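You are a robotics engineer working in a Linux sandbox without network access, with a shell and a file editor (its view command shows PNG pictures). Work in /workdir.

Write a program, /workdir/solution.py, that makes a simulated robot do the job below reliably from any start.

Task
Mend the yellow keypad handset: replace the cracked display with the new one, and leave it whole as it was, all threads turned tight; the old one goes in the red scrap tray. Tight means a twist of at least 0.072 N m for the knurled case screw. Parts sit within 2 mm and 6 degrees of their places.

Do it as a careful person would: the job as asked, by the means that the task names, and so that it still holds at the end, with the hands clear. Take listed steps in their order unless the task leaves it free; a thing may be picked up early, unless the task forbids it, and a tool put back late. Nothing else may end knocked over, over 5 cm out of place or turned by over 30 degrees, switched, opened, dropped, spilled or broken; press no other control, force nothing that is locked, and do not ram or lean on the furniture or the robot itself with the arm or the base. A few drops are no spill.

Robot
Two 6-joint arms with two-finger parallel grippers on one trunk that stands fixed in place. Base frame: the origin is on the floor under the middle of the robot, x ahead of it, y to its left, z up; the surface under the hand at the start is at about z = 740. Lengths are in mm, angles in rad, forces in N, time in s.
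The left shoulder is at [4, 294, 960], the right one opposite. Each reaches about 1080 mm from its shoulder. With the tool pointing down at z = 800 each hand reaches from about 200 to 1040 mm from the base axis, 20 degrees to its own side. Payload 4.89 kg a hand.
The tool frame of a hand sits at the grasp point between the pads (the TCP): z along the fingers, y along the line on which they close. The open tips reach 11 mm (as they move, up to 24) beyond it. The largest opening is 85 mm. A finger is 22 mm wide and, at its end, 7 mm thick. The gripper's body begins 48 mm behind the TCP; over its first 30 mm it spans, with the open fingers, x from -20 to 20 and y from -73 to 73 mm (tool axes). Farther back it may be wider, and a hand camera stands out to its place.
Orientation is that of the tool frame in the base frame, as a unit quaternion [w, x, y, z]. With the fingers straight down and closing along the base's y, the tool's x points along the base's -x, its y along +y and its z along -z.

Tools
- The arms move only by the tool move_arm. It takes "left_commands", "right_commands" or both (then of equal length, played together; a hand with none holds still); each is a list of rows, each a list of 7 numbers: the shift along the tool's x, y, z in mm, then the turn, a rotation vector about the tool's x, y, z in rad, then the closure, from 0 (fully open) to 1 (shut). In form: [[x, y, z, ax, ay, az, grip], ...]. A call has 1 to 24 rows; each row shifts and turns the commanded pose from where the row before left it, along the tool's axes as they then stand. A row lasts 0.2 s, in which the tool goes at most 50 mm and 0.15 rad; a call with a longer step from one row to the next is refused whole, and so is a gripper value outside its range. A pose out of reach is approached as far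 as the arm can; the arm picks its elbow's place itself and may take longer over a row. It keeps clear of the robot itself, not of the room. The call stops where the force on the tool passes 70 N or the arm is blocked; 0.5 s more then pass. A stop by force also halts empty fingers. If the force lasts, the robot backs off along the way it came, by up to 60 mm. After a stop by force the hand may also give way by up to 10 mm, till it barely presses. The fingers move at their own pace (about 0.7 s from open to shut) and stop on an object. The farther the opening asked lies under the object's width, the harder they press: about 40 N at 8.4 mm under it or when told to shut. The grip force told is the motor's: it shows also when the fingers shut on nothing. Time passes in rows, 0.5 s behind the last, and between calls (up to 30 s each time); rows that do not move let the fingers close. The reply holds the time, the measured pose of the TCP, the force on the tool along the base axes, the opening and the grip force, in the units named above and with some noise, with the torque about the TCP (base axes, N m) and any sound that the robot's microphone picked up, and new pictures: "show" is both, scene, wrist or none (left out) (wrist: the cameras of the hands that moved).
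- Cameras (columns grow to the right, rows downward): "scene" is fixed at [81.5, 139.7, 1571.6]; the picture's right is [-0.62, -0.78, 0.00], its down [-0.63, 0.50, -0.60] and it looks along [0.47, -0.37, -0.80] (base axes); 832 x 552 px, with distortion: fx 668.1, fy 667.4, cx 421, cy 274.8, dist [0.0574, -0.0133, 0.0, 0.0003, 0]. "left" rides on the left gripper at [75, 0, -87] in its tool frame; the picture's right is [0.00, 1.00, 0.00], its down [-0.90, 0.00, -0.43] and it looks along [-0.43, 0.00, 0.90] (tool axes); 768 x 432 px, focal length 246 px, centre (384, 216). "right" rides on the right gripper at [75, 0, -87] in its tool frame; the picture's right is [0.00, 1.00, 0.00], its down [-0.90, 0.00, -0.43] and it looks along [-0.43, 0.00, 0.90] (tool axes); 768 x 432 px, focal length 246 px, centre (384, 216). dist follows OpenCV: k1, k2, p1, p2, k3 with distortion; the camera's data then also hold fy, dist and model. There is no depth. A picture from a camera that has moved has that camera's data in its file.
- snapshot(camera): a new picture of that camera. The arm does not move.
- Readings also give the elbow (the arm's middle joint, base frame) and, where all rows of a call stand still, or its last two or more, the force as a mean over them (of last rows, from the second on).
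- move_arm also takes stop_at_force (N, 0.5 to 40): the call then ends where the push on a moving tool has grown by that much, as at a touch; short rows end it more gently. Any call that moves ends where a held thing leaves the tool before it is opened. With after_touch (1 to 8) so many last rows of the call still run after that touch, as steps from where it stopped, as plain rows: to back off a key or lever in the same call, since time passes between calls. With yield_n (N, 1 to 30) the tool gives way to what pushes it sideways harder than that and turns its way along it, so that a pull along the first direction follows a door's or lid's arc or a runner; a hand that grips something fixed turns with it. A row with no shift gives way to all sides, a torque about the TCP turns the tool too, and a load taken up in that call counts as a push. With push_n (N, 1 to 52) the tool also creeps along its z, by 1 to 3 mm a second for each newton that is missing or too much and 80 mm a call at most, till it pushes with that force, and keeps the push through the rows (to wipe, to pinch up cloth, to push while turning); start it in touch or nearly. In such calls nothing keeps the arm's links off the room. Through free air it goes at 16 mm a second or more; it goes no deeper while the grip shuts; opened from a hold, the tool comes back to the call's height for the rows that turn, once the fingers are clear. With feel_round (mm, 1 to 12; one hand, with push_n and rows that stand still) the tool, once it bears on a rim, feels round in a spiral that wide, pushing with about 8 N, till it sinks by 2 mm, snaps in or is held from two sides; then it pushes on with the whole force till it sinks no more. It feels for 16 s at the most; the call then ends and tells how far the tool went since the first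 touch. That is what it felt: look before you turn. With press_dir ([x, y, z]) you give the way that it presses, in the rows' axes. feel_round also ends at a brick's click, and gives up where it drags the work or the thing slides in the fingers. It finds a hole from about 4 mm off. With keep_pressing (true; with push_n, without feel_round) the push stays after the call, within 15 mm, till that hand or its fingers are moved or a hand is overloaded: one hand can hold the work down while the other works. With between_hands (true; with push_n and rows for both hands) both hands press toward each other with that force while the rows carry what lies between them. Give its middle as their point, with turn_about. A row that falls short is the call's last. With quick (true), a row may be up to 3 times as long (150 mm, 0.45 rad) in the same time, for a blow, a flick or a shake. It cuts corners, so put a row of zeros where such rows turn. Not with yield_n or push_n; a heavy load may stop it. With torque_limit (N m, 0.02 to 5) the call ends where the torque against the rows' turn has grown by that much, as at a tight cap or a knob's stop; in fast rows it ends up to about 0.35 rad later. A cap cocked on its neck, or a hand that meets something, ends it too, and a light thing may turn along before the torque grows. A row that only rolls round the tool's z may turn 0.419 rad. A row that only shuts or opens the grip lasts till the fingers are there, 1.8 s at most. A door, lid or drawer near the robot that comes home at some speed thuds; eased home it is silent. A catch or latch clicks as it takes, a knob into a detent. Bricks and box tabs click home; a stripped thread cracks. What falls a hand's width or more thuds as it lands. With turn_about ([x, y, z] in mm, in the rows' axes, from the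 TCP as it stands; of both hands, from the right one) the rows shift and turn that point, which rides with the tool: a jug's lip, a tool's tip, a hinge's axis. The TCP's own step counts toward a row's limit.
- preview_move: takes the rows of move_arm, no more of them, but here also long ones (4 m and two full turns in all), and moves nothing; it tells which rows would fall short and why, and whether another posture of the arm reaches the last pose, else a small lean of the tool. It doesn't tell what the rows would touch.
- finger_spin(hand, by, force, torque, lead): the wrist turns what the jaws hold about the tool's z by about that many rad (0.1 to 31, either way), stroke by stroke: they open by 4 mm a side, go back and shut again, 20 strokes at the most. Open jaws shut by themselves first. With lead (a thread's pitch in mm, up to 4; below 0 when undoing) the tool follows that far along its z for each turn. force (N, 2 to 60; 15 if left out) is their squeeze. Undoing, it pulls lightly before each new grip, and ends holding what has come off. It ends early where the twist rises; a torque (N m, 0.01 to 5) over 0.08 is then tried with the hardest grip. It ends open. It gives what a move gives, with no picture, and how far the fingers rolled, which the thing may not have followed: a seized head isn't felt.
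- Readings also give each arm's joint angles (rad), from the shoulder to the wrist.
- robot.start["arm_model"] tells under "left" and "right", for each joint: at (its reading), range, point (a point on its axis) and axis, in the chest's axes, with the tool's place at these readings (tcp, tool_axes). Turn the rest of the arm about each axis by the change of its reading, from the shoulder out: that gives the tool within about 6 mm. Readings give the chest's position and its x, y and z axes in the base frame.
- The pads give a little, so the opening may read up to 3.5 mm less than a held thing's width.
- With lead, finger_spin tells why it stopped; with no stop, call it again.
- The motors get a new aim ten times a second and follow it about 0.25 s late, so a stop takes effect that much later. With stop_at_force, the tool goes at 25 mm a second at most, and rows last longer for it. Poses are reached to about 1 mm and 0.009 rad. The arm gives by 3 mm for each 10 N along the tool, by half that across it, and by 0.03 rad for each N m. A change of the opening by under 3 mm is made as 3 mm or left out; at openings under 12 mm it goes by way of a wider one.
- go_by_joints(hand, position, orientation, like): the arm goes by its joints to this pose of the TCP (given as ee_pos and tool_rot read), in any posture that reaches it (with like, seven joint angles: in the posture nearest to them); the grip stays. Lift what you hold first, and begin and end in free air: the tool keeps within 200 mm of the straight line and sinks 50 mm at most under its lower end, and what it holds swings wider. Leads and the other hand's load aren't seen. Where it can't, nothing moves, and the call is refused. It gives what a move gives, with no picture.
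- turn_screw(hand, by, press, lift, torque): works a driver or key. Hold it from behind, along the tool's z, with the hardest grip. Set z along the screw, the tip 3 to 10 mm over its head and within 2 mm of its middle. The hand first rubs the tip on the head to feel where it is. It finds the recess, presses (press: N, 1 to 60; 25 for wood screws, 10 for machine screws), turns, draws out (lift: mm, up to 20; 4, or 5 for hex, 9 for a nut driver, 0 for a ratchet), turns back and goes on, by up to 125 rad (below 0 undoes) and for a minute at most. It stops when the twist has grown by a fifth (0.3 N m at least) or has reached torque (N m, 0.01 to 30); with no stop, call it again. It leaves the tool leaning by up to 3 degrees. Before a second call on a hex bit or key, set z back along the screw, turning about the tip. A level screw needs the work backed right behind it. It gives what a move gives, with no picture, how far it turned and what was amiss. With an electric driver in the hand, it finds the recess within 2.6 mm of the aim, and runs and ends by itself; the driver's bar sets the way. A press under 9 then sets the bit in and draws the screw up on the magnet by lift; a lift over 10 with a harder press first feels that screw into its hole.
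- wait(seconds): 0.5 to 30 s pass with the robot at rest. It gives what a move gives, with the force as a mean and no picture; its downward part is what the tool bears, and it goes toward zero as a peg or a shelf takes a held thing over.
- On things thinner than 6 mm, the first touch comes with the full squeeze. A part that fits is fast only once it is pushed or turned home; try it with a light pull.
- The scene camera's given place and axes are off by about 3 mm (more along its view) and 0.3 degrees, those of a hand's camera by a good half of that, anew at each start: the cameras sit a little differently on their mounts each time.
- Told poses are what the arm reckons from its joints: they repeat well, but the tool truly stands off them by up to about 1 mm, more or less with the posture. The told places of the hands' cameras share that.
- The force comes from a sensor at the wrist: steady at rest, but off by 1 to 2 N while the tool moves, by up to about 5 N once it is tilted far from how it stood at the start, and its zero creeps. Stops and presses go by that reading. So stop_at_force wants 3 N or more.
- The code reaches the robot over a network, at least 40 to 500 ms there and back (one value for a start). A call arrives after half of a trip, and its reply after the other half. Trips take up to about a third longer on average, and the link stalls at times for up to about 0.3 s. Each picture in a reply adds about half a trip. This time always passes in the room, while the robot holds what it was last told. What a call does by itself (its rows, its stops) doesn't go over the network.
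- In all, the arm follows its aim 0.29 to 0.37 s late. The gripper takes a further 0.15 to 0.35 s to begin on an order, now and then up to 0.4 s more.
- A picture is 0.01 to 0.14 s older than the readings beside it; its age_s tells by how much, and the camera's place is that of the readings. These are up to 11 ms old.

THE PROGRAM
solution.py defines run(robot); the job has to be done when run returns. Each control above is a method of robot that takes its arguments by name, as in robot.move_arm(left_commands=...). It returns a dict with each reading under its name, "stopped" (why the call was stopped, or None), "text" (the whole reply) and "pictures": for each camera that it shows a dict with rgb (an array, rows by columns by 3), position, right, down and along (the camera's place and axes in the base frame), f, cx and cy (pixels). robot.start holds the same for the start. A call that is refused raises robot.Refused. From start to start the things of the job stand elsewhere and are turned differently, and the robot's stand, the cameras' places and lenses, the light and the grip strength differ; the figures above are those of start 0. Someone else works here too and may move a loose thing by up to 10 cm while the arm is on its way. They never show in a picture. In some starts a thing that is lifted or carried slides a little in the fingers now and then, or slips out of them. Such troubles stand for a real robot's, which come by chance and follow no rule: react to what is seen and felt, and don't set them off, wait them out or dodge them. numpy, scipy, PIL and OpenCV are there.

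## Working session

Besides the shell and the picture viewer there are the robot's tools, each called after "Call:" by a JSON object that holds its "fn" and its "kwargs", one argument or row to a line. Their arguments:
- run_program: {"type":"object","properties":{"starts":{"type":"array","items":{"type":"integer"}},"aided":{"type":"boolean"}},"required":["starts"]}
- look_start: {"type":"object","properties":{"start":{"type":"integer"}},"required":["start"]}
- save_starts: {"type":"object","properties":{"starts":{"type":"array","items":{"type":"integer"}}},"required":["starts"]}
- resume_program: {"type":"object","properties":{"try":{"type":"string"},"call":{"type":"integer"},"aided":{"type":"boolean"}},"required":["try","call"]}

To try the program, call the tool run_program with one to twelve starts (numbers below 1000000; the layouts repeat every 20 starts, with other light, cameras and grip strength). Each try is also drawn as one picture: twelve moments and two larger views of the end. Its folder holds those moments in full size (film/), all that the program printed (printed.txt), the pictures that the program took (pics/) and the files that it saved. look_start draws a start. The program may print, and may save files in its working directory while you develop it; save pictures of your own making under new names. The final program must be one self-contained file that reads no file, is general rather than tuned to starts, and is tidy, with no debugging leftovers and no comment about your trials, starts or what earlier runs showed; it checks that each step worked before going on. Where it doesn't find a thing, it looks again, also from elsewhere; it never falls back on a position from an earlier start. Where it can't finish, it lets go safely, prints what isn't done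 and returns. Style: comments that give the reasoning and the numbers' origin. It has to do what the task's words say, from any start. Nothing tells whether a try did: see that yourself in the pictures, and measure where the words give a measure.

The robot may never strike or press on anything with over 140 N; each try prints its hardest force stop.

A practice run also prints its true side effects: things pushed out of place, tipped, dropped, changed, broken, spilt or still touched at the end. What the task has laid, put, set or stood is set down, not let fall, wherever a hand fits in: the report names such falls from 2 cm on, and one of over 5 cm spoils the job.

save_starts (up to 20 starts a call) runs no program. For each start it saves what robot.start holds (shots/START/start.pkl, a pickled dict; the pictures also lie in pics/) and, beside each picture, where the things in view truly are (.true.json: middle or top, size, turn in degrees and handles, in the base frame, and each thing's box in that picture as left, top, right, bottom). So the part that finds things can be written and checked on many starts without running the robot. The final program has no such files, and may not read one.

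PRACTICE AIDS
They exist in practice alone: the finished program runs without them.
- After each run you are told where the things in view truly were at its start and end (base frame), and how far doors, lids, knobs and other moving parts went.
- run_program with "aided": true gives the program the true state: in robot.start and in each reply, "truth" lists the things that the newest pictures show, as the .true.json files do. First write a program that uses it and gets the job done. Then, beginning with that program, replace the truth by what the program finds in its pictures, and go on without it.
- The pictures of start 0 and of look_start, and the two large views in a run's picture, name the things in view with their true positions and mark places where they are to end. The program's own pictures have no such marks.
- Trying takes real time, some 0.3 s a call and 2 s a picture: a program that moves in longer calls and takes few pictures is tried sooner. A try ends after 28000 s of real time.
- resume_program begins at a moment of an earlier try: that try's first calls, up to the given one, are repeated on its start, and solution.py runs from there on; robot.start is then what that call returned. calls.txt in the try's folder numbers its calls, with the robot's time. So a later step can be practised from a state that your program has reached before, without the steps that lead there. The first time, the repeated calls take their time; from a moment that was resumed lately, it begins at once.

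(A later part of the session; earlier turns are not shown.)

```bash
cd /workdir; cat src/job.py
```

```text
from vision import *
from models import *
from lost import *
from hand import *
from things import *

# --------------------------------------------------------------------------- the job

TIGHT = 0.092                 # N m: the 0.072 asked for, plus twice the scatter of a mean of four readings
LOOK = 50.0                   # TCP above the handset's body: the fingertips pass 7 mm over the screw heads
RIB = 2.0                     # height of the ribs that hold the parts in their seats
STROKE_GAP = 22.0             # opening in which the fingers turn freely round a screw head
THREAD = 2.8                  # a screw that its thread has just taken stands this much higher than a tight one
ACROSS = flat(0, 0, 0, -np.pi / 2)   # turned so, the fingers hide least of the handset from the camera


class Job:
    def __init__(self, robot):
        self.robot = robot
        self.hand = Hand(robot, 'right')
        self.handset = Thing('handset', np.vstack([COVER_EDGES, CRADLE_EDGES, shifted(KEYPAD_EDGES, (-28, 0, 5))]),
                             HANDSET_BOXES)
        self.board = board = Thing('spares board', BOARD_EDGES, BOARD_BOXES)
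        self.block = Thing('screw block', BLOCK_EDGES, BLOCK_BOXES, np.pi, proof=0.8)
        self.tray = Thing('scrap tray', TRAY_EDGES, TRAY_BOXES, np.pi, proof=0.5)
        # The fingers ride off a part unless they cover 2.5 mm of its side, so thin ones are taken low.
        # Cover and retainer are shells: their rims hang 10 and 4 mm below the tops of their stands.
        # Both are too long for the fingers, which take them lengthwise through their windows.
        self.cover = Part('cover', COVER_EDGES, 58, 3.0, (-3.3, 9), (0, 0, 0), board, (55, 50, 9), hover=13.0)
        self.retainer = Part('retainer', RETAINER_EDGES, 50, 1.8, (-26.1, 54.4), (0, 0, 0), board, (73, -50, 12),
                             grip_x=-5.0, hover=7.0)
        self.retainer.boxes += RIDER_BOXES
        self.keypad = Part('keypad', KEYPAD_EDGES, 42, 1.4, (0, 42), (-28, 0, 5), board, CLEARING)
        self.earpiece = Part('earpiece', EARPIECE_EDGES, 22, 0.8, (0, 8.6), (47, 0, 5), board, CLEARING, period=np.pi)
        self.new = Part('new display', DISPLAY_EDGES, 44, 0.8, (0, 46), (20, 0, 0), board, (-100, -60, 12))
        self.old = Part('cracked display', DISPLAY_EDGES, 44, 0.8, (0, 46), (20, 0, 0), self.tray, (0, 0, 4))
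        self.old.play = (35, 14, 1.0)   # anywhere in the tray will do
        self.old.seat_grip = self.new.seat_grip = CORNER_GRIP
        self.retainer.seat_grip = GAP_GRIP
        self.screws = [Screw(f'{end} screw', x, self.block) for end, x in zip(('lower', 'upper'), SCREW_X)]
        self.fixtures = [self.handset, self.block, board, self.tray]
        self.parts = [self.cover, self.retainer, self.old, self.new, *self.screws]
        for one, other in ((self.old, self.new), self.screws):
            one.twin, other.twin = other, one
        self.bench = BENCH
        self.far_limit = np.inf
        self.carried = None

    # ----------------------------------------------------------------------- finding things

    def above(self, T, height=LOOK):
        return at_height(levelled(T), self.bench + BODY_TOP + height)

    def lookout(self, T, yaw, height=LOOK):
        """A pose from which to search round T, as near to it as leaflet and wall allow."""
        x, y = min(T[0, 3], self.far_limit - 60), max(T[1, 3], self.hand.right_limit + 10)
        return self.above(flat(x, y, 0, yaw), height)

    def surfaces(self, part):
        """Where the part can lie: poses of the surfaces and their half sizes, the upper ones first."""
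        return [(raised(self.handset.at, part.seat[2, 3]), (68, 29)),
                (raised(self.block.at, 12), (17, 38)),
                (raised(self.tray.at, 4), (55, 65)),
                (part.store.at @ part.stand, (20, 15)),
                (raised(self.board.at, 5), (145, 100)),
                (flat(0, 0, self.bench), (np.inf, np.inf))]

    def support(self, part, T):
        """The height at which the part would lie at that place."""
        return next(top[2, 3] for top, half in self.surfaces(part) if np.all(np.abs((inv(top) @ T)[:2, 3]) < half))

    def recognise(self, view, thing, reach, near=None):
        """Looks for the thing within reach of its last place, and notes where it is."""
        if thing.twin:
            view.hide(thing.edges, thing.twin.at)
        near, is_part = levelled(thing.at if near is None else near), isinstance(thing, Part)
        heights = [near[2, 3]]
        if is_part:
            near = at_height(near, self.support(thing, near))
            heights = sorted({top[2, 3] for top, _ in self.surfaces(thing)}, key=lambda z: abs(z - near[2, 3]))
        best, T = -1.0, near

        def try_pose(guess, spread=LEVEL, doubt=0.0):
            nonlocal best, T
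            fitted, share = view.fit(thing.edges, guess, spread)
            # A pose in which nothing is known to bear the part has to fit clearly better.
            if is_part and (abs(fitted[2, 3] - self.support(thing, fitted)) > 0.7 or tilt_of(fitted) > 0.02):
                doubt += 0.15
            if share - doubt > best:
                best, T = share - doubt, fitted

        try_pose(near)
        for z in heights:
            if best < 0.85:
                try_pose(view.find(thing.edges, at_height(near, z), reach, thing.period), doubt=0.1 * (best > 0.55))
        if best < 0.8 and is_part and thing.period:
            try_pose(T, LOOSE, 0.05)
        if thing.period > np.pi:
            # The outlines are nearly symmetric, so only the finer edges tell the ends apart.
            try_pose(T @ flat(0, 0, 0, np.pi), doubt=0.03)
        # Of a thing at a new place, more has to show before it is believed.
        share, sight = (0.5, 0.25) if apart(T, near) < 5 else (thing.proof, 0.45)
        if best < share or view.in_sight(thing.edges, T) < sight:
            return False
        if not is_part:
            T = at_height(levelled(T), near[2, 3])
            # If someone has moved a fixture, what lay on it has gone along.
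            for part in self.parts:
                if thing.bears(part) and apart(T, thing.at) > 5:
                    part.at = T @ inv(thing.at) @ part.at
        thing.at = T
        return True

    def hunt(self, fixture):
        """Looks for a fixture that is not at its place from three sides, and from higher up if the hand is empty."""
        for height, reach in [(LOOK, 130)] if self.carried else [(100, 130), (220, 260)]:
            for yaw in (0, np.pi / 2, -np.pi / 2):
                self.hand.to(self.lookout(fixture.at, yaw, height)).arrive()
                if self.recognise(self.look(), fixture, reach):
                    return
        raise Unfinished(f'the {fixture.name} is not to be found')

    def look(self):
        view = self.hand.look()
        if self.carried:
            view.hide(self.carried.edges, self.hand.at @ self.carried.held)
        return view

    def locate(self, thing):
        """Ends with the hand over the thing and its pose measured from there, where errors matter least."""
        for _ in range(4):
            before = thing.at
            self.hand.to(self.above(self.hand.aim, max(LOOK, self.hand.aim[2, 3] - self.bench - BODY_TOP)))
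            self.hand.to(self.above(before)).arrive()
            view = self.look()
            found = self.recognise(view, thing, 40)
            if found and apart(before, thing.at) < 8 and abs(wrap(yaw_of(before) - yaw_of(thing.at))) < 0.2:
                return view
            if isinstance(thing, Part):
                seen, thing.at = thing.at, before
                for fixture in [fixture for fixture in self.fixtures if fixture.bears(thing)]:
                    self.refresh(view, fixture)
                if found:
                    thing.at = seen
                elif apart(before, thing.at) < 1:
                    raise Mishap('it does not lie where it was')
            elif not found:
                self.hunt(thing)
        raise Unfinished(f'the {thing.name} is seen at another place each time')

    def survey(self, things, height, middle):
        """Finds things that stand at that height, from far above the middle and then from round it."""
        wanted = list(things)
        for dx, dy, yaw in ((0, 0, 0), (-100, -120, 0), (-50, 150, 0), (0, 0, np.pi / 2)):
            x, y = middle[0] + dx, middle[1] + dy
            self.hand.jaws(85).to(flat(x, y, BENCH + 320, yaw), 45).arrive()
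            view = self.look()
            for thing in (self.handset, *things):
                if thing in wanted and self.recognise(view, thing, 300, flat(x, y, height)):
                    wanted.remove(thing)
                if thing not in wanted:
                    view.hide(thing.edges, thing.at)
            if not wanted:
                return
        raise Unfinished('not found: ' + ', '.join(thing.name for thing in wanted))

    def gauge(self):
        """Finds the camera's true place on the hand and the handset's true pose."""
        hand, handset = self.hand, self.handset
        views = []
        for yaw in (np.pi / 2, -np.pi / 2, 0):
            hand.to(self.above(flat(*handset.at[:3, 3], yaw)), 45).arrive()
            views.append(self.look())
        edges = np.vstack([COVER_EDGES, CRADLE_EDGES])
        _, T, share = calibrate(views, edges, handset.at, 2.0)
        if share < 0.6:
            raise Mishap('the views of the handset do not agree')
        # Pictures from above cannot tell a high camera from a low bench; a touch on a screw head can.
        top = self.feel_height(T @ self.screws[0].seat @ flat(0, 0, SCREW_HEAD))
        self.bench = top - SCREW_HEAD - COVER_TOP - BODY_TOP
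        hand.mount, T, _ = calibrate(views, edges, at_height(levelled(T), self.bench + BODY_TOP), 0.01)
        # Which end is which is settled now, and the opened handset would not show it.
        handset.at, handset.edges, handset.period = levelled(T), COVER_EDGES, np.pi
        for part in (self.cover, self.retainer, self.keypad, self.earpiece, self.old, *self.screws):
            part.at = handset.at @ part.seat

    def feel_height(self, spot):
        """Touches the spot with shut fingers and returns its height."""
        hand, reach = self.hand, finger_reach(0)
        hand.jaws(0).to(self.above(spot)).to(raised(levelled(spot), reach + 5)).arrive()
        if not hand.lower(11):
            raise Unfinished('the fingers feel nothing where a screw head should be')
        hand.press()
        height = hand.at[2, 3] - reach
        hand.to(self.above(hand.aim))
        return height

    def refresh(self, view, fixture):
        """Measures a fixture anew if enough of it shows. False if it is neither at its place nor near it."""
        return view.in_sight(fixture.edges, fixture.at) < 0.3 or self.recognise(view, fixture, 130)

    # ----------------------------------------------------------------------- carrying parts

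    def still_holds(self):
        return self.carried and self.hand.holds(self.carried.span)

    def usual_grip(self, part):
        return part.seat_grip if apart(part.at, self.handset.at @ part.seat) < 10 else part.grip

    def grasp(self, part, goal, width, clearance):
        """Feels its way down to the goal from that far above it, takes the part and queues a short lift."""
        hand = self.hand
        hand.align(at_height(goal, max(hand.aim[2, 3], goal[2, 3] + clearance))).to(raised(goal, clearance)).go()
        if not hand.land(goal[2, 3]) and hand.at[2, 3] > goal[2, 3] + 1.2:
            raise Mishap('the fingers met something beside it')
        # 8.4 mm under the width gives the full grip.
        hand.jaws(width - 8.5).go()
        if not hand.holds(width):
            raise Mishap('the fingers missed it')
        # The pads have squared the part and centred it between them; only x and z are as the hand landed.
        self.carried, part.span, part.held = part, width, inv(goal) @ part.at
        part.held[[0, 2], 3] = (inv(hand.at) @ part.at)[[0, 2], 3]
        hand.by(6, 3)

    def in_hand(self, view, part):
        """Measures how the part lies in the fingers: it can slide and pitch, but the pads fix the rest."""
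        if not self.still_holds():
            raise Mishap('it slipped out')
        # A screw's outline looks the same at any pitch, and is too small to tell its height.
        now, spread = self.hand.at @ part.held, IN_PADS if part.period else UPRIGHT
        T, share = view.fit(part.edges, now, spread)
        if share < 0.7:
            for dx in (-8, -4, 0, 4, 8):
                for pitch in (-0.16, -0.08, 0, 0.08, 0.16) if part.period else (0,):
                    other, more = view.fit(part.edges, now @ pose((dx, 0, 0), (0, pitch, 0)), spread)
                    if more > share + 0.1:
                        T, share = other, more
        if share > 0.3:
            x, y, z, _, pitch, yaw = twist(inv(now) @ T)
            # A pitch under 0.012 rad is within the scatter of the fit.
            part.held = part.held @ pose((x, y, z), (0, pitch if abs(pitch) > 0.012 else 0, yaw))

    def bring(self, part, base, spot):
        """Carries the part over a spot on a fixture and measures both. Returns the hand's goal there."""
        hand = self.hand
        hand.to(self.above(hand.aim @ part.held, part.carry) @ inv(part.held), 12)
        for _ in range(4):
            before = base.at
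            hand.to(self.above(before @ spot, part.carry) @ inv(part.held), 25).arrive()
            view = hand.look()
            self.in_hand(view, part)
            view.hide(part.edges, hand.at @ part.held)
            if not self.refresh(view, base):
                self.hunt(base)
            if apart(before, base.at) < 5:
                return base.at @ spot @ inv(part.held)
        raise Unfinished(f'the {base.name} is seen at another place each time')

    def put(self, part, base, spot):
        hand = self.hand
        for _ in range(4):
            goal = self.bring(part, base, spot)
            hand.align(at_height(goal, hand.aim[2, 3])).to(raised(goal, part.hover), 12).go()
            hand.lower(part.hover + 3)
            hand.press()
            log('   put', part.name, twist(inv(goal) @ hand.at))
            # Higher than this it rests on something. Low fingers stop on the ribs, with the part between them.
            if hand.at[2, 3] - goal[2, 3] < (1.0 + max(RIB - part.tips, 0) if base is self.handset else 2.5):
                break
        self.let_go()

    def let_go(self):
        """Opens the fingers and queues the way up. The part is then to be looked for under them."""
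        hand, part = self.hand, self.carried
        if part:
            part.at, self.carried = levelled(hand.at @ part.held), None
        hand.jaws(hand.opening + 11).to(at_height(hand.aim, max(hand.aim[2, 3], self.bench + BODY_TOP + LOOK)), 15)

    def dab(self, goal, clearance):
        """Comes down on the goal from that far above it, till it touches. Returns the hand's height there."""
< truncated lines 281-430 >
...turn
                self.take_up(part, tried)
                mishap = None
            except Mishap as another:
                mishap = another
        raise Unfinished(f'the {part.name} cannot be picked up')

    # ----------------------------------------------------------------------- screws

    def over_hole(self, screw, tips):
        """The hand's pose on the screw's axis, with the fingertips that far above the cover."""
        z = self.handset.at[2, 3] + COVER_TOP + tips + finger_reach(screw.width)
        return flat(*screw.at[:2, 3], z, yaw_of(self.hand.aim))

    def visit(self, screw):
        """Goes over the screw's hole in the handset and measures where that is."""
        for _ in range(4):
            screw.at = self.handset.at @ screw.seat
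            self.hand.jaws(STROKE_GAP).to(self.above(screw.at @ ACROSS)).arrive()
            view, before = self.look(), screw.at
            if not self.refresh(view, self.handset):
                self.hunt(self.handset)
            screw.at = self.handset.at @ screw.seat
            if apart(screw.at, before) < 5:
                return view
        raise Unfinished('the handset is seen at another place each time')

    def stands(self, screw, height):
        """Looks whether the screw stands upright in its hole, that far above its seat, and notes its axis."""
        T, share = self.visit(screw).fit(HEAD_EDGES, raised(screw.at, height), UPRIGHT)
        log('   stands', twist(inv(screw.at) @ T)[:3], share)
        if share < 0.55 or apart(T, screw.at) > 1.5:
            return False
        screw.at = T
        return True

    def unscrew(self, screw):
        """Turns the screw out in strokes of nearly a full turn, and ends holding it."""
        hand = self.hand
        self.visit(screw)
        hand.roll(WRIST_LIMIT - hand.wrist).to(self.over_hole(screw, 1.3), 5).rest(3).go()
        zero = hand.force[2]
        for stroke in range(1, 11):
            hand.jaws(0).roll(-WRIST_LIMIT - hand.wrist).go()
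            if not hand.holds(screw.width):
                raise Unfinished(f'the fingers do not find the {screw.name}')
            # The thread is 3 mm long at 0.5 mm a turn. While it holds, a pull lifts the handset's 2 N.
            if stroke >= 6:
                hand.by(4, 2).rest(3).go()
                if hand.force[2] - zero > -1.1:
                    self.carried, screw.held = screw, inv(screw.grip)
                    return
                hand.by(-4, 2)
            # The fingers follow the head up, so that it can be set down on its underside later.
            hand.jaws(STROKE_GAP).to(self.over_hole(screw, min(1.3 + 0.55 * stroke, 4.5)))
            hand.roll(WRIST_LIMIT - hand.wrist).go()
        raise Unfinished(f'the {screw.name} does not come out')

    def skirt(self, screw):
        """Queues a way round the cover's windows, out of which a screw that slips could not be fetched."""
        hand, side = self.hand, np.sign((inv(self.handset.at) @ self.block.at)[1, 3])
        beside = self.handset.at @ screw.seat @ flat(0, 70 * side, 0)
        height = screw.carry - screw.held[2, 3]
        hand.to(self.above(hand.aim, height), 12)
        # The wrist may be wound up to its end, and the arm's swing would wind it 0.15 rad further.
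        hand.to(self.above(flat(*beside[:3, 3], yaw_of(hand.aim) + np.copysign(0.25, hand.wrist)), height), 25)

    def enter_block(self, screw, spot):
        """Puts the held screw's tip into the block's hole at the spot. False if it does not find the hole."""
        block, gripped = self.block, screw.held
        self.bring(screw, block, spot)
        # A picture cannot tell a slide downward from one sideways; a touch beside the hole can.
        beside = raised(block.at @ spot, SCREW_SHANK) @ flat(0, 7, 0)
        surface = self.dab(beside @ inv(gripped), 5)
        seen, screw.held = screw.held, inv(at_height(beside @ inv(gripped), surface)) @ beside
        log('   enter', twist(gripped)[:3], twist(seen)[:3], twist(screw.held)[:3])
        if max(np.linalg.norm((other - gripped)[:3, 3]) for other in (seen, screw.held)) > 1.4:
            self.bring(screw, block, spot)
        # The hole takes a tip that is 0.5 mm off. A screw that has tipped in the pads points along them.
        along = [(sign * dx, 0) for dx in (1.6, 2.4, 3.2) for sign in (1, -1)]
        for dx, dy in [(0, 0), (0.8, 0), (-0.8, 0), (0, 0.8), (0, -0.8), *along]:
            goal = at_height(block.at @ spot @ flat(dx, dy, 0) @ inv(screw.held), surface)
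            if self.dab(goal, 3) < surface - 1.5:
                return True
        return False

    def take_out(self, screw):
        """Turns the screw out and stands it in its hole in the block."""
        for _ in range(3):
            try:
                self.unscrew(screw)
                self.skirt(screw)
                if not self.enter_block(screw, screw.stand):
                    raise Mishap('it does not find its hole in the block')
                self.hand.ease()
                self.let_go()
                if self.sits(screw, self.block):
                    return
                raise Mishap('it does not stand in the block')
            except Mishap as mishap:
                self.rescue(screw, mishap)
                if screw.is_stored():
                    return
                # It has fallen back, and the thread has taken it again by some unknown amount.
                self.tighten(screw, 29)
        raise Unfinished(f'the {screw.name} does not get into the block')

    def take_screw(self, screw):
        """Grips the screw crosswise first, which centres it between the pads in both directions."""
        hand = self.hand
        hand.jaws(STROKE_GAP)
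        # The block is loose, and takes the screws along if it is moved.
        self.locate(self.block)
        screw.at = self.block.at @ screw.stand
        self.locate(screw)
        goal = levelled(screw.at) @ screw.grip
        hand.to(raised(goal, 8)).roll(np.pi / 2).go()
        if hand.lower(8, 2.7):
            raise Mishap('the fingers met something beside it')
        hand.jaws(0).jaws(STROKE_GAP).roll(-np.pi / 2).jaws(0).go()
        if not hand.holds(screw.width):
            raise Mishap('the fingers missed it')
        self.carried, screw.held = screw, flat(0, 0, screw.at[2, 3] - hand.at[2, 3])
        hand.by(8, 4)

    def insert(self, screw):
        """Lets the held screw slide from the pads into its hole, with its tip 3 mm over the hole's mouth.

        If it were still gripped when the thread takes it, it would jerk the light handset into line,
        and the loose parts inside would jump their ribs.
        """
        goal = self.bring(screw, self.handset, raised(screw.seat, SCREW_SHANK + 3) @ ACROSS)
        log('   insert', twist(screw.held)[:3])
        if np.hypot(*screw.held[:2, 3]) > 0.9:
            raise Mishap('it has slid in the fingers')
        self.hand.settle(goal)
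        self.let_go()

    def tighten(self, screw, slack):
        """Turns the screw in till it is tight, the first slack rad of that in long strokes."""
        hand = self.hand
        idle, twists = [], []
        turned = twisted = 0.0
        while turned < slack + 19 and twisted < TIGHT:
            if not idle or hand.wrist > WRIST_LIMIT - 0.3:
                hand.jaws(STROKE_GAP).roll(-WRIST_LIMIT - hand.wrist).to(self.over_hole(screw, 2.5), 5).rest().go()
                idle.append(hand.torque)
                # The fingers go down 1.2 mm, more than a stroke takes, so they never pull on the thread.
                hand.jaws(0).by(-1.2)
            # Near the end the twist is read after each short turn, at once, as it fades when the fingers
            # rest. They slip at 0.12 N m, which spares the thread.
            step = min(max(slack - turned, 0.35), WRIST_LIMIT - hand.wrist)
            hand.roll(step).go()
            turned += step
            if not hand.holds(screw.width):
                raise Unfinished(f'the fingers lost the {screw.name}')
            twists.append(hand.torque)
            twisted = np.sum(twists[-4:]) / 4 - np.mean(idle)
        hand.jaws(STROKE_GAP).to(self.above(hand.aim), 10)
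        print(f'{screw.name}: twist {twisted:.3f} N m after {turned:.1f} rad')
        if twisted < TIGHT:
            raise Unfinished(f'the {screw.name} does not get tight')

    def fasten(self, screw):
        for _ in range(5):
            try:
                if apart(screw.at, self.handset.at @ screw.seat) > 6:
                    self.take_screw(screw)
                    self.skirt(screw)
                    self.insert(screw)
                if not self.stands(screw, THREAD):
                    raise Mishap('it does not stand in its hole')
                # The head seats after 30 rad or more.
                return self.tighten(screw, 29)
            except Mishap as mishap:
                self.rescue(screw, mishap)
        raise Unfinished(f'the {screw.name} would not go into its hole')

    def is_home(self, screw):
        """Feels whether the head is as low as it was before the repair."""
        head = self.handset.at @ screw.seat @ flat(0, 0, SCREW_HEAD) @ ACROSS
        proud = self.feel_height(head) - head[2, 3]
        print(f'{screw.name}: head {proud:+.1f} mm against before')
        return proud < 1.0

    def lies_right(self):
        """Looks down into the closed handset: is the cover flat, and the display still between its ribs?"""
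        hand, handset = self.hand, self.handset
        # This puts the camera over the window's upper end, from where it sees under the lower edge.
        hand.to(self.above(handset.at @ flat(48, -70, 0) @ ACROSS)).arrive()
        view = self.look()
        T, _ = view.fit(COVER_EDGES, handset.at, SEATED)

        def orange(ys):
            strips = [[(x, y, 4) for y in ys] for x in np.arange(1.0, 4.1, 0.5)]
            return np.mean(view.sample(view.rgb, view.project(apply(T, strips))) @ ORANGE, 1)

        # A seated display's tab is hidden by the retainer; it shows once the display is 1 mm out.
        tab = orange(np.arange(-7, 8)) - orange([-15, -14, -13, -12, 12, 13, 14, 15])
        log('   lies', twist(inv(handset.at) @ T)[:3], twist(T)[3:] * 1000, tab)
        return tilt_of(T) < 0.012 and tab.max() < 0.05

    # ----------------------------------------------------------------------- the steps

    def find_handset(self):
        Hand(self.robot, 'left').to(flat(450, 300, 1060)).arrive()
        for _ in range(3):
            self.survey([self.handset], BENCH + BODY_TOP, (600, -240))   # the middle of the right hand's reach
            try:
                return self.gauge()
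            except Mishap as mishap:
                print(f'handset: {mishap}')
        raise Unfinished('the handset cannot be measured')

    def find_fixtures(self):
        # The camera looks forward, so the hand stays a little short of the handset.
        self.survey([self.board, self.block, self.tray], self.bench, self.handset.at[:2, 3] - (70, 0))
        self.new.at = self.board.at @ self.new.stand
        # Beyond the things of the job stand a leaflet and a wall, of which the wrist has to stay clear.
        self.far_limit = self.handset.at[0, 3] + 150
        self.hand.right_limit = min(self.tray.at[1, 3], self.block.at[1, 3]) - 25

    def take_out_screws(self):
        for screw in self.screws:
            self.take_out(screw)

    def open_case(self):
        self.move(self.cover, self.board)
        self.handset.edges = SHELL_EDGES
        self.move(self.retainer, self.board)
        self.handset.edges = BODY_EDGES

    def scrap_old_display(self):
        self.move(self.old, self.tray)

    def fit_new_display(self):
        self.new.at = self.board.at @ self.new.stand
        self.move(self.new, self.handset)

    def fit_retainer(self):
        self.handset.edges = SHELL_EDGES
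        self.move(self.retainer, self.handset)
        # Keypad and earpiece have ridden on the retainer, so they are moved only if they have shifted on it.
        for rider in (self.keypad, self.earpiece):
            rider.at = self.handset.at @ rider.seat
            self.move(rider, self.handset)

    def fit_cover(self):
        self.move(self.cover, self.handset)
        self.handset.edges = COVER_EDGES

    def fasten_screws(self):
        reworked = count = 0
        while count < len(self.screws):
            screw, count = self.screws[count], count + 1
            self.fasten(screw)
            if not (self.is_home(screw) and self.lies_right()):
                if reworked == 2:
                    raise Unfinished('the handset does not close as it did before')
                self.rework(self.screws[:count])
                reworked, count = reworked + 1, 0
        # The second screw may have drawn the cover down a little further under the first.
        self.stands(self.screws[0], 0)
        self.tighten(self.screws[0], 0)

    def rework(self, screws):
        """Opens the handset again and puts everything in it back into its seat."""
        print('something is out of its seat: the handset is opened again')
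        for screw in screws:
            self.take_out(screw)
        self.open_case()
        self.move(self.new, self.handset)
        self.fit_retainer()
        self.fit_cover()

    def steps(self):
        return [('find and measure the handset', self.find_handset),
                ('find spares board, screw block and scrap tray', self.find_fixtures),
                ('take out the case screws', self.take_out_screws),
                ('lift off cover and retainer', self.open_case),
                ('put the cracked display in the scrap tray', self.scrap_old_display),
                ('fit the new display', self.fit_new_display),
                ('put back retainer, keypad and earpiece', self.fit_retainer),
                ('put back the cover', self.fit_cover),
                ('turn the case screws tight', self.fasten_screws)]

    def withdraw(self):
        """Sets down whatever is still held, and takes the hand up and clear."""
        hand, part = self.hand, self.carried
        hand.go()
        if self.still_holds():
            hand.lower((hand.at @ part.held)[2, 3] - self.bench + 3, 2.5)
        self.let_go()
        hand.to(at_height(hand.aim, max(hand.aim[2, 3], self.bench + 200))).arrive()


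def run(robot):
    job = Job(robot)
    steps = job.steps()
    # Whatever stops the job, the hand has to let go safely afterwards.
    try:
        while steps:
            steps[0][1]()
            print('done:', steps.pop(0)[0])
    except Exception as trouble:
        log(__import__('traceback').format_exc())
        print(f'stopped: {trouble}. Not done: ' + '; '.join(name for name, _ in steps))
    try:
        job.withdraw()
    except (Unfinished, Mishap, robot.Refused) as trouble:
        print(f'the hand could not be taken clear: {trouble}')
```

```bash
cd /workdir; cp final_060.py solution.py; sed -n 278,432p src/job.py
```

```text
    def dab(self, goal, clearance):
        """Comes down on the goal from that far above it, till it touches. Returns the hand's height there."""
        hand = self.hand
        hand.to(at_height(hand.aim, max(hand.aim[2, 3], goal[2, 3] + clearance)))
        hand.to(raised(goal, clearance), 6).go()
        hand.lower(clearance + SCREW_SHANK + 2)
        hand.press()
        return hand.at[2, 3]

    def sits(self, part, base):
        """Looks where the part is, and whether that is its place on the base: its stand, or flat in its seat."""
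        place = base.at @ (part.seat if base is self.handset else part.stand)
        part.at = place if apart(part.at, place) < 3 else part.at
        view = self.locate(part)
        if base is not self.handset:
            return part.is_stored()
        if apart(part.at, place) > 10:
            return False
        T, _ = view.fit(part.edges, part.at, SEATED)
        view.hide(part.edges, T)
        self.refresh(view, base)
        off = twist(inv(base.at @ part.seat) @ T)
        log('   sits', part.name, off[:3], off[3:] * 1000)
        return np.hypot(*off[:2]) < 1.2 and off[2] < 1.2 and tilt_of(T) < 0.03 and abs(off[5]) < 0.03

    def move(self, part, base):
        """Takes the part to its place on the base, till it is seen to sit right there."""
        for _ in range(8):
            try:
                self.hand.jaws(part.width + 11)
                if self.sits(part, base):
                    return
                self.grasp(part, part.at @ self.usual_grip(part), part.width, 8)
                self.put(part, base, part.seat if base is self.handset else part.stand)
            except Mishap as mishap:
                self.rescue(part, mishap)
                if base is part.store and part.is_stored():
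                    return
        raise Unfinished(f'the {part.name} would not go to its place')

    # ----------------------------------------------------------------------- parts that have fallen

    def ground(self, points, part):
        """The height of whatever stands under each of the points, apart from that part."""
        heights = np.full(points.shape[:-1], self.bench)
        for thing in self.fixtures + self.parts:
            local = apply(inv(levelled(thing.at)), points)
            for x, y, top, length, width in thing.boxes if thing is not part else ():
                inside = (np.abs(local[..., 0] - x) < length / 2) & (np.abs(local[..., 1] - y) < width / 2)
                heights = np.where(inside, np.maximum(heights, thing.at[2, 3] + top), heights)
        return heights

    def inspect(self, part, place, yaw):
        """Looks round the place from three sides. Returns the part's likeliest pose there, and how well it fits."""
        hand, views = self.hand, []
        hand.jaws(85).to(self.above(hand.aim))
        for side in (np.pi / 2, -np.pi / 2, 0):
            hand.to(self.lookout(place, side)).arrive()
            views.append(hand.look())
            # Parts that have been put aside are not to be taken for this one.
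            for other in self.parts:
                if other is part.twin or other is not part and other.is_stored():
                    views[-1].hide(other.edges, other.at)
        near = flat(*place[:2, 3], self.bench, yaw)
        return part.fallen_pose(views, near, lambda points: self.ground(points, part))

    def seek(self, part):
        """Finds a part however it lies: round where it was last, and else round each of the fixtures."""
        for turn in part.turns:
            yaw, found = yaw_of(part.at) + turn, []
            for place in [thing.at for thing in (part, *self.fixtures)]:
                T, share = self.inspect(part, place, yaw)
                # What shows off to one side is measured again from close by.
                found.append(self.inspect(part, T, yaw) if share > 0.45 and apart(T, place) > 25 else (T, share))
                if found[-1][1] > 0.75:
                    break
            T, share = best_of(found)
            if share > 0.65:
                part.at = T
                return
        raise Unfinished(f'the {part.name} is not to be found')

    def take_up(self, part, tried):
        """Takes a part as it lies, by the best grip that is clear of everything and unlike those tried."""
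        hand, options = self.hand, []
        for goal, width, handicap in part.grips(self.usual_grip(part)):
            points, wrist = apply(goal, hand_outline(width)), apply(goal, WRIST)
            rise = max(np.max(self.ground(points, part) - points[:, 2]), 0)
            has_room = rise < part.slack and wrist[0] < self.far_limit and wrist[1] > hand.right_limit
            # Turned by more than 2.25 rad, the wrist would reach its end on the way to some places.
            if has_room and abs(yaw_of(goal)) < 2.25:
                # Grips within 12 mm and 0.4 rad of each other fail alike.
                alike = sum(np.linalg.norm(twist(inv(other) @ goal) * (1, 1, 1, 30, 30, 30)) < 12 for other in tried)
                options.append((handicap + rise + 3 * alike, raised(goal, rise), width))
        # From this height the fingers clear a cover that leans, whichever way they lean themselves.
        hand.to(self.above(hand.aim, 70)).go()
        log('   options', len(options))
        for _, goal, width in sorted(options, key=lambda option: option[0]):
            if hand.reaches(goal):
                log('   take_up', twist(goal), width, twist(inv(goal) @ part.at))
                tried.append(goal)
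                hand.jaws(width + 11)
                return self.grasp(part, goal, width, 25)
        raise Unfinished(f'the fingers cannot get at the {part.name}')

    def stand_up(self, screw):
        """Sets down a screw that is held anyhow: into the block if it can, or else more upright than it was."""
        hand, pitch, lean = self.hand, laying_pitch(screw.held), np.arctan2(*screw.held[[0, 2], 2])
        # The hand has to lean sideways, as the robot is close behind it. At the block it leans away from
        # the wall; on the board the screw's head goes to the left, so that the next grip does.
        if enters_hole(screw.held):
            base, spot = self.block, screw.stand @ flat(0, 0, 0, np.copysign(np.pi / 2, pitch) * (abs(pitch) > 0.1))
        else:
            base, spot = self.board, flat(*CLEARING, np.copysign(np.pi / 2, lean))
        hand.to(self.above(hand.aim, LOOK + 4), 12).to(self.above(base.at @ spot, LOOK + 4), 25).go()
        if base is self.block:
            screw.held = pose(screw.held[:3, 3]) @ pitched(lean)
            self.enter_block(screw, spot)
        else:
            head = pose((screw.held @ HEAD_MIDDLE)[:3, 3])
            self.dab(raised(base.at @ spot, 8) @ pitched(pitch) @ inv(head), 12)

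    def is_seated(self, part):
        """Whether a part that has fallen is in its seat after all."""
        seat, fallen = self.handset.at @ part.seat, part.at
        if part not in self.screws:
            return np.linalg.norm(twist(inv(seat) @ fallen) * (1, 1, 1, 60, 60, 15)) < 4
        # A screw that its thread holds must not be pulled at, however far it is in.
        if apart(fallen, seat) < 5 and (self.stands(part, THREAD) or self.stands(part, 0)):
            return True
        part.at = fallen
        return False

    def rescue(self, part, mishap):
        """After a mishap, finds the part and brings it to its stand, unless it has fallen into its seat."""
        tried = []
        for _ in range(10):
            if mishap:
                print(f'{part.name}: {mishap}')
            try:
                # Fingers that have just lost a part need a moment to show it.
                self.hand.rest(3).go()
                if self.still_holds():
                    if part in self.screws:
                        self.stand_up(part)
                    else:
                        self.dab(self.bring(part, part.store, part.stand), 13)
                    self.hand.ease()
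                self.let_go()
                self.seek(part)
                if part.is_stored() or self.is_seated(part):
                    return
                self.take_up(part, tried)
                mishap = None
```

```bash
cd /workdir; cat src/hand.py; cat src/things.py; cat dev/xh.py
```

```text
from vision import *

# --------------------------------------------------------------------------- the arm

FLIP = np.diag([-1.0, 1, -1, 1])
WRIST_LIMIT = 2.95            # the last joint's range is 3.05 either way
WRIST = (0, 0, 242)           # where the wrist's axes meet, seen from the TCP; from the arm's model


class Mishap(Exception):
    """A move went wrong, for instance because a part slipped out. The step can be tried again."""


class Unfinished(Exception):
    """The job cannot go on; the message says why."""


class Hand:
    """One arm. Its poses are upright: flat(x, y, z, 0) has the fingers down and the camera toward the robot.

    Moves are first queued as rows and then sent together by go(), as every call costs time.
    """

    def __init__(self, robot, side):
        self.robot, self.side = robot, side
        self.mount = None             # the camera's, once it is measured
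        self.right_limit = -np.inf    # the wrist stays left of this y
        self.rows = []
        self._read(robot.start)
        self.aim = self.at.copy()
        self.closure = float(np.clip(1 - self.opening / 85, 0, 1))

    def _read(self, reply):
        def told(name):
            return reply[f'{self.side}_{name}']
        w, x, y, z = told('tool_rot')
        self.at = pose(told('ee_pos'), Rotation.from_quat([x, y, z, w]).as_rotvec()) @ FLIP
        self.opening = told('width')
        self.force = np.array(reply.get(f'{self.side}_mean force', told('force')))
        self.torque = told('ft_torque')[2]
        self.wrist = told('joint angles')[6]

    def _row(self, shift=(0, 0, 0), turn=(0, 0, 0)):
        """Queues one row in the upright axes, rounded as the arm will round it."""
        shift, turn = np.round(shift, 1), np.round(turn, 3)
        self.aim = self.aim @ pose(shift, turn)
        self.wrist -= turn[2]
        self.rows.append([*map(float, FLIP[:3, :3] @ shift), *map(float, FLIP[:3, :3] @ turn), self.closure])

    def rest(self, rows=1):
        for _ in range(rows):
            self._row()
        return self

    def jaws(self, opening):
        self.closure = float(np.clip(1 - opening / 85, 0, 1))
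        return self.rest()

    def roll(self, angle):
        """Rolls about the fingers' axis; above 0 is clockwise from above, the way a screw goes in."""
        count = int(np.ceil(abs(angle) / 0.417))
        for step in np.diff(np.round(np.linspace(0, angle, count + 1), 3)):
            self._row(turn=(0, 0, -step))
        return self

    def to(self, goal, step=35.0):
        """Goes straight to the goal, after rolling the way round that the wrist allows."""
        if apply(goal, WRIST)[1] < min(self.right_limit, apply(self.aim, WRIST)[1] - 5):
            raise Unfinished('the arm would come too near the wall')
        roll = -wrap(yaw_of(goal) - yaw_of(self.aim))
        if abs(self.wrist + roll) > WRIST_LIMIT + 0.05:
            roll -= np.sign(roll) * 2 * np.pi
        if abs(roll) > 0.3:
            self.roll(roll)
        start = self.aim
        change = twist(inv(start) @ goal)
        count = int(max(1, np.ceil(np.linalg.norm(change[:3]) / step), np.ceil(np.linalg.norm(change[3:]) / 0.12)))
        for share in np.arange(1, count + 1) / count:
            row = twist(inv(self.aim) @ start @ pose(share * change[:3], share * change[3:]))
            self._row(row[:3], row[3:])
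        return self

    def by(self, dz, step=35.0):
        return self.to(raised(self.aim, dz), step)

    def align(self, goal):
        """Goes to a goal close by. The arm ignores turns under 0.009 rad, so it swings wider and back."""
        return self.to(goal @ flat(0, 0, 0, 0.022)).to(goal)

    def reaches(self, goal):
        """Whether the arm can get to the goal from above; with the tool leaning, the robot's body may be in its way."""
        trial = copy.copy(self)
        trial.rows = []
        trial.to(at_height(goal, self.aim[2, 3]), 500).to(goal, 500)
        return 'fall short' not in self.robot.preview_move(**{f'{self.side}_commands': trial.rows[:24]})['text']

    def go(self, **options):
        """Sends the queued rows. Returns whether a guarded move ended at a touch."""
        rows, self.rows = self.rows, []
        for first in range(0, len(rows), 24):
            reply = self.robot.move_arm(**{f'{self.side}_commands': rows[first:first + 24]}, show='none', **options)
            self._read(reply)
            why = reply['stopped']
            if why and 'stop_at_force' in options and 'as was asked' in why:
                self.aim = at_height(self.aim, self.at[2, 3])
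                return True
            if why or 'out of reach' in reply['text']:
                self.aim = self.at.copy()
                # Where the arm has run into something, another attempt would only do so again.
                raise (Mishap if not why or 'left the tool' in why else Unfinished)(why or 'a pose is out of reach')
        return False

    def arrive(self):
        """Ends a move in free air, and learns from it how the arm's landings lie off their aims."""
        turned = any(np.linalg.norm(row[3:6]) > 0.015 for row in self.rows)
        self.rest().go()
        miss = twist(inv(self.aim) @ self.at)
        if np.linalg.norm(miss[:3]) > 5:
            self.aim = self.at.copy()
            raise Mishap('the arm fell short of its goal')
        # Each landing scatters by 0.25 mm on its own, so only a part of the miss is taken over.
        self.aim = self.aim @ pose(0.3 * miss[:3], 0.3 * turned * miss[3:])

    def settle(self, goal):
        """Lands the fingertips within 0.35 mm of the goal, seen from above.

        The joints move in steps, which leave the tool up to 1 mm off. A lean too slight to matter
        makes them round differently, so leans along a spiral are tried till one lands well.
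        """
        tips = flat(0, 0, -finger_reach(self.opening))
        for k in range(12):
            lean = 0.0015 * np.sqrt(k) * np.array([np.cos(2.4 * k), np.sin(2.4 * k), 0])
            self.to(goal @ flat(0, 0, 3, 0.022)).to(goal @ tips @ pose(turn=lean) @ inv(tips)).arrive()
            if apart(self.at @ tips, goal @ tips) < 0.35 + 0.05 * max(k - 5, 0):
                return

    def lower(self, depth, step=1.5):
        """Goes down by the depth or till it touches; slowly, as a stop takes 0.3 s to act."""
        return self.by(-depth, step).go(stop_at_force=3.5)

    def land(self, height):
        """Goes down to that height, to about 0.4 mm. False if something is in the way."""
        depth, allowed = self.aim[2, 3] - height, 0.4
        while not self.lower(depth, 2.7):
            miss = self.at[2, 3] - height
            if abs(miss) < allowed:
                return True
            # Steps under 1 mm are ignored by the arm, so it lands anew.
            self.by(2)
            depth, allowed = 2 + miss / 2, allowed + 0.1
        return False

    def press(self, depth=1.2):
        """Leans on what it touches; the arm gives like a spring of 3.3 N a millimetre."""
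        self.to(at_height(self.aim, self.at[2, 3] - depth)).rest(2).go()

    def ease(self):
        """Takes a press back: a fingertip that bears on something loose would drag it along as it opens."""
        return self.by(1.6).rest()

    def holds(self, width):
        """The pads give, so the opening reads up to 3.5 mm under the width; empty fingers close further."""
        return abs(self.opening - width + 1) < 3

    def look(self):
        picture = self.robot.snapshot(camera=self.side)['pictures'][self.side]
        return View(picture, self.at @ FLIP, self.opening, self.mount)
from vision import *
from models import *
from lost import *

# --------------------------------------------------------------------------- what is known of each thing

# Ribs cover half of a seated display's sides, except for a gap of 9 mm at its upper end. Leaning by
# 20 degrees, the fingers (22 mm wide) get one corner down into that gap and stay clear of the ribs.
CORNER_GRIP = flat(20.2, 0, 0.5) @ pitched(np.radians(20)) @ flat(-11, 0, finger_reach(44))
# A finger that pinches a rib lifts the whole handset. Beside the retainer, x = -43 to -13 is free of ribs.
GAP_GRIP = flat(-28, 0, 1.6 + finger_reach(50))
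CLEARING = (-50, 0, 5)        # the free middle of the spares board


class Thing:
    """Something that is known by its edges; `at` is the pose in which it was last seen."""

    def __init__(self, name, edges, boxes, period=2 * np.pi, proof=0.6):
        self.name, self.edges, self.boxes = name, edges, boxes
        self.period = period          # the turn after which it looks the same
        self.proof = proof            # share of its edges that must fit at a new place; more for plain shapes
        self.at = None
        self.twin = None              # another thing that looks like it

    def bears(self, other):
        if self.at is None or other.at is None:
            return False
        return np.all(np.abs((inv(self.at) @ other.at)[:2, 3]) < np.array(self.boxes[0][3:]) / 2)


class Part(Thing):
    """A flat thing that is carried, as a rule by its two long sides."""

    carry = 17.0                      # height above the handset's body: clear of all, yet under 5 cm from the bench
    play = (12, 3, 0.1)               # how far it may be off its stand: sideways, upward and in tilt
    turns = (0, 1.2, -1.2, 2.4, -2.4)   # a search covers 0.6 rad either way

    def __init__(self, name, edges, width, tips, ends, seat, store, stand, grip_x=0.0, hover=4.0, **looks):
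        half_length, _, height = np.abs(edges[:, :3]).max(0)
        super().__init__(name, edges, [(0, 0, height, 2 * half_length, width)], **looks)
        self.width = width
        self.tips = tips              # the fingertips' height above its underside
        self.slack = height - tips    # how far what lies under the fingers may keep them above their lowest aim
        self.ends = ends              # middle and width of the stretch by which it can be taken lengthwise
        self.seat = flat(*seat)       # its place in the handset's frame
        self.store, self.stand = store, flat(*stand)   # the fixture that it is put aside on, and its place there
        self.grip = flat(grip_x, 0, tips + finger_reach(width))   # the hand's pose in its frame
        self.seat_grip = self.grip    # the same for taking it out of its seat, where ribs may be in the way
        self.hover = hover            # from this height on it may meet something on its way into the seat
        self.held, self.span = None, width   # its pose in the hand's frame and its width between the pads

    def is_stored(self):
        off = inv(self.store.at @ self.stand) @ self.at
        return np.all(np.array([np.abs(off[:2, 3]).max(), off[2, 3], tilt_of(off)]) < self.play)

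    def fallen_pose(self, views, near, ground):
        """Its likeliest pose within 130 mm of near, and how well that fits."""
        return plate_pose(views, self.edges, near, 130)

    def grips(self, usual):
        """Ways to take it as it lies: the hand's pose, the width between the pads and a handicap.

        A part that leans on one long side leaves no room for a finger there, but its ends are free.
        The fingers aim 1.5 mm low, as the height that was seen may be off by that.
        """
        middle, length = self.ends
        lengthwise = flat(middle, 0, self.tips + finger_reach(length), np.pi / 2)
        for grip, width, handicap in ((usual, self.width, 0), (lengthwise, length, 1),
                                      (lengthwise @ flat(0, 0, 0, np.pi), length, 1)):
            for slide in (0, 6, -6):
                yield raised(self.at @ grip @ flat(slide, 0, 0), -1.5), width, handicap + abs(slide) / 6


class Screw(Part):
    """A case screw, which is taken by its knurled head."""

    carry = 25.0
    play = (2.5, 3, 0.1)
    turns = (0, 0)

    def __init__(self, name, x, block):
        super().__init__(name, SCREW_EDGES, 14, 1.4, None, (x, 0, COVER_TOP), block, (0, 20 * np.sign(x), 12),
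                         period=0, proof=0.8)
        self.slack = 1.8

    def fallen_pose(self, views, near, ground):
        results = [(near, 0.0)]
        for centre, darkness in dark_spots(views, ground, near, 130):
            T, share = screw_pose(views, centre)
            # Weighted so, a screw scores like a flat part: above 0.75, where other dark spots stay under 0.65.
            results.append((T, 0.76 * share + 0.38 * darkness))
        return best_of(results)

    def grips(self, usual):
        """Grips across the head or from end to end; the more upright it can then be set down, the better."""
        head, axis = self.at @ HEAD_MIDDLE, self.at[:3, 2]
        for yaw in np.arctan2(axis[1], axis[0]) + np.arange(8) * np.pi / 4:
            for pitch in (0, 0.45, -0.45, 0.7):
                for slide in (0, 6, -6):
                    # The fingertips reach 2.2 mm beyond the head's middle, as they do in the usual grip.
                    goal = flat(*head[:3, 3], yaw) @ pitched(pitch) @ flat(slide, 0, finger_reach(self.width) - 2.2)
                    held = inv(goal) @ self.at
                    if not 0.2 < abs(held[1, 2]) < 0.95:
                        turn = laying_pitch(held)
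                        yield goal, self.width, 4 * tilt_of(pitched(turn) @ held) + abs(turn) + abs(slide) / 12
np.set_printoptions(suppress=True, precision=2, linewidth=220)
def p6(T):
    t = twist(T); return '[%.2f %.2f %.2f | %.0f %.0f %.0f]' % (*t[:3], *(t[3:] * 1000))
def truth(robot, tag=''):
    r = robot.snapshot(camera='right')
    print(tag, '; '.join(f"{t['name'][-8:]} {t['centre'][0]:.0f},{t['centre'][1]:.0f},{t['centre'][2]:.0f} y{t['yaw'] + 90:.0f} t{t.get('tilt')}" for t in r.get('truth', []) if 'centre' in t and any(n in t['name'] for n in ('new display', 'retainer', 'cover', 'case screw', 'handset'))))
def st(hand, tag=''):
    print(tag, p6(hand.at), 'F', hand.force, 'Tz', hand.torque, 'w', hand.opening)
```

```bash
cd /workdir; ls runs/063_start125 runs/063_start125/film; tail -60 runs/063_start125/calls.txt | cut -c1-260
```

```text
runs/063_start125:
calls.txt
film
film.png
pics
printed.txt
solution.py
trials.txt

runs/063_start125/film:
00_0s.png
01_17s.png
02_36s.png
03_53s.png
04_81s.png
05_103s.png
06_123s.png
07_151s.png
08_179s.png
09_204s.png
10_243s.png
11_274s.png
45 132.3 s move_arm
46 137.0 s move_arm
47 141.5 s move_arm
48 146.2 s move_arm
49 150.9 s move_arm
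50 155.6 s move_arm
51 160.2 s move_arm
52 164.9 s move_arm
53 169.6 s move_arm
54 171.7 s move_arm
55 176.6 s move_arm
56 176.8 s snapshot
57 179.1 s move_arm
58 181.2 s move_arm
59 182.6 s move_arm
60 184.2 s move_arm
61 186.7 s move_arm
62 188.2 s move_arm
63 191.6 s move_arm
64 191.8 s snapshot
65 193.7 s move_arm
66 194.0 s snapshot
67 195.6 s move_arm
68 195.9 s snapshot
69 197.9 s move_arm
70 199.4 s move_arm
71 203.7 s move_arm
72 208.6 s move_arm
73 208.8 s snapshot
74 210.5 s move_arm
75 212.0 s move_arm
76 214.0 s move_arm
77 216.3 s move_arm
78 216.6 s snapshot
79 218.6 s move_arm
80 221.4 s move_arm
81 223.5 s move_arm
82 226.8 s move_arm
83 229.8 s move_arm
84 231.9 s move_arm
85 235.3 s move_arm
86 238.0 s move_arm
87 240.1 s move_arm
88 243.4 s move_arm
89 245.1 s move_arm
90 248.8 s move_arm
91 249.0 s snapshot
92 250.6 s move_arm
93 250.9 s snapshot
94 252.9 s move_arm
95 254.4 s move_arm
96 258.3 s move_arm
97 262.9 s move_arm
98 263.1 s snapshot
99 265.7 s move_arm
100 266.0 s snapshot
101 268.6 s move_arm
102 270.2 s move_arm
103 273.3 s move_arm
104 273.6 s snapshot
```

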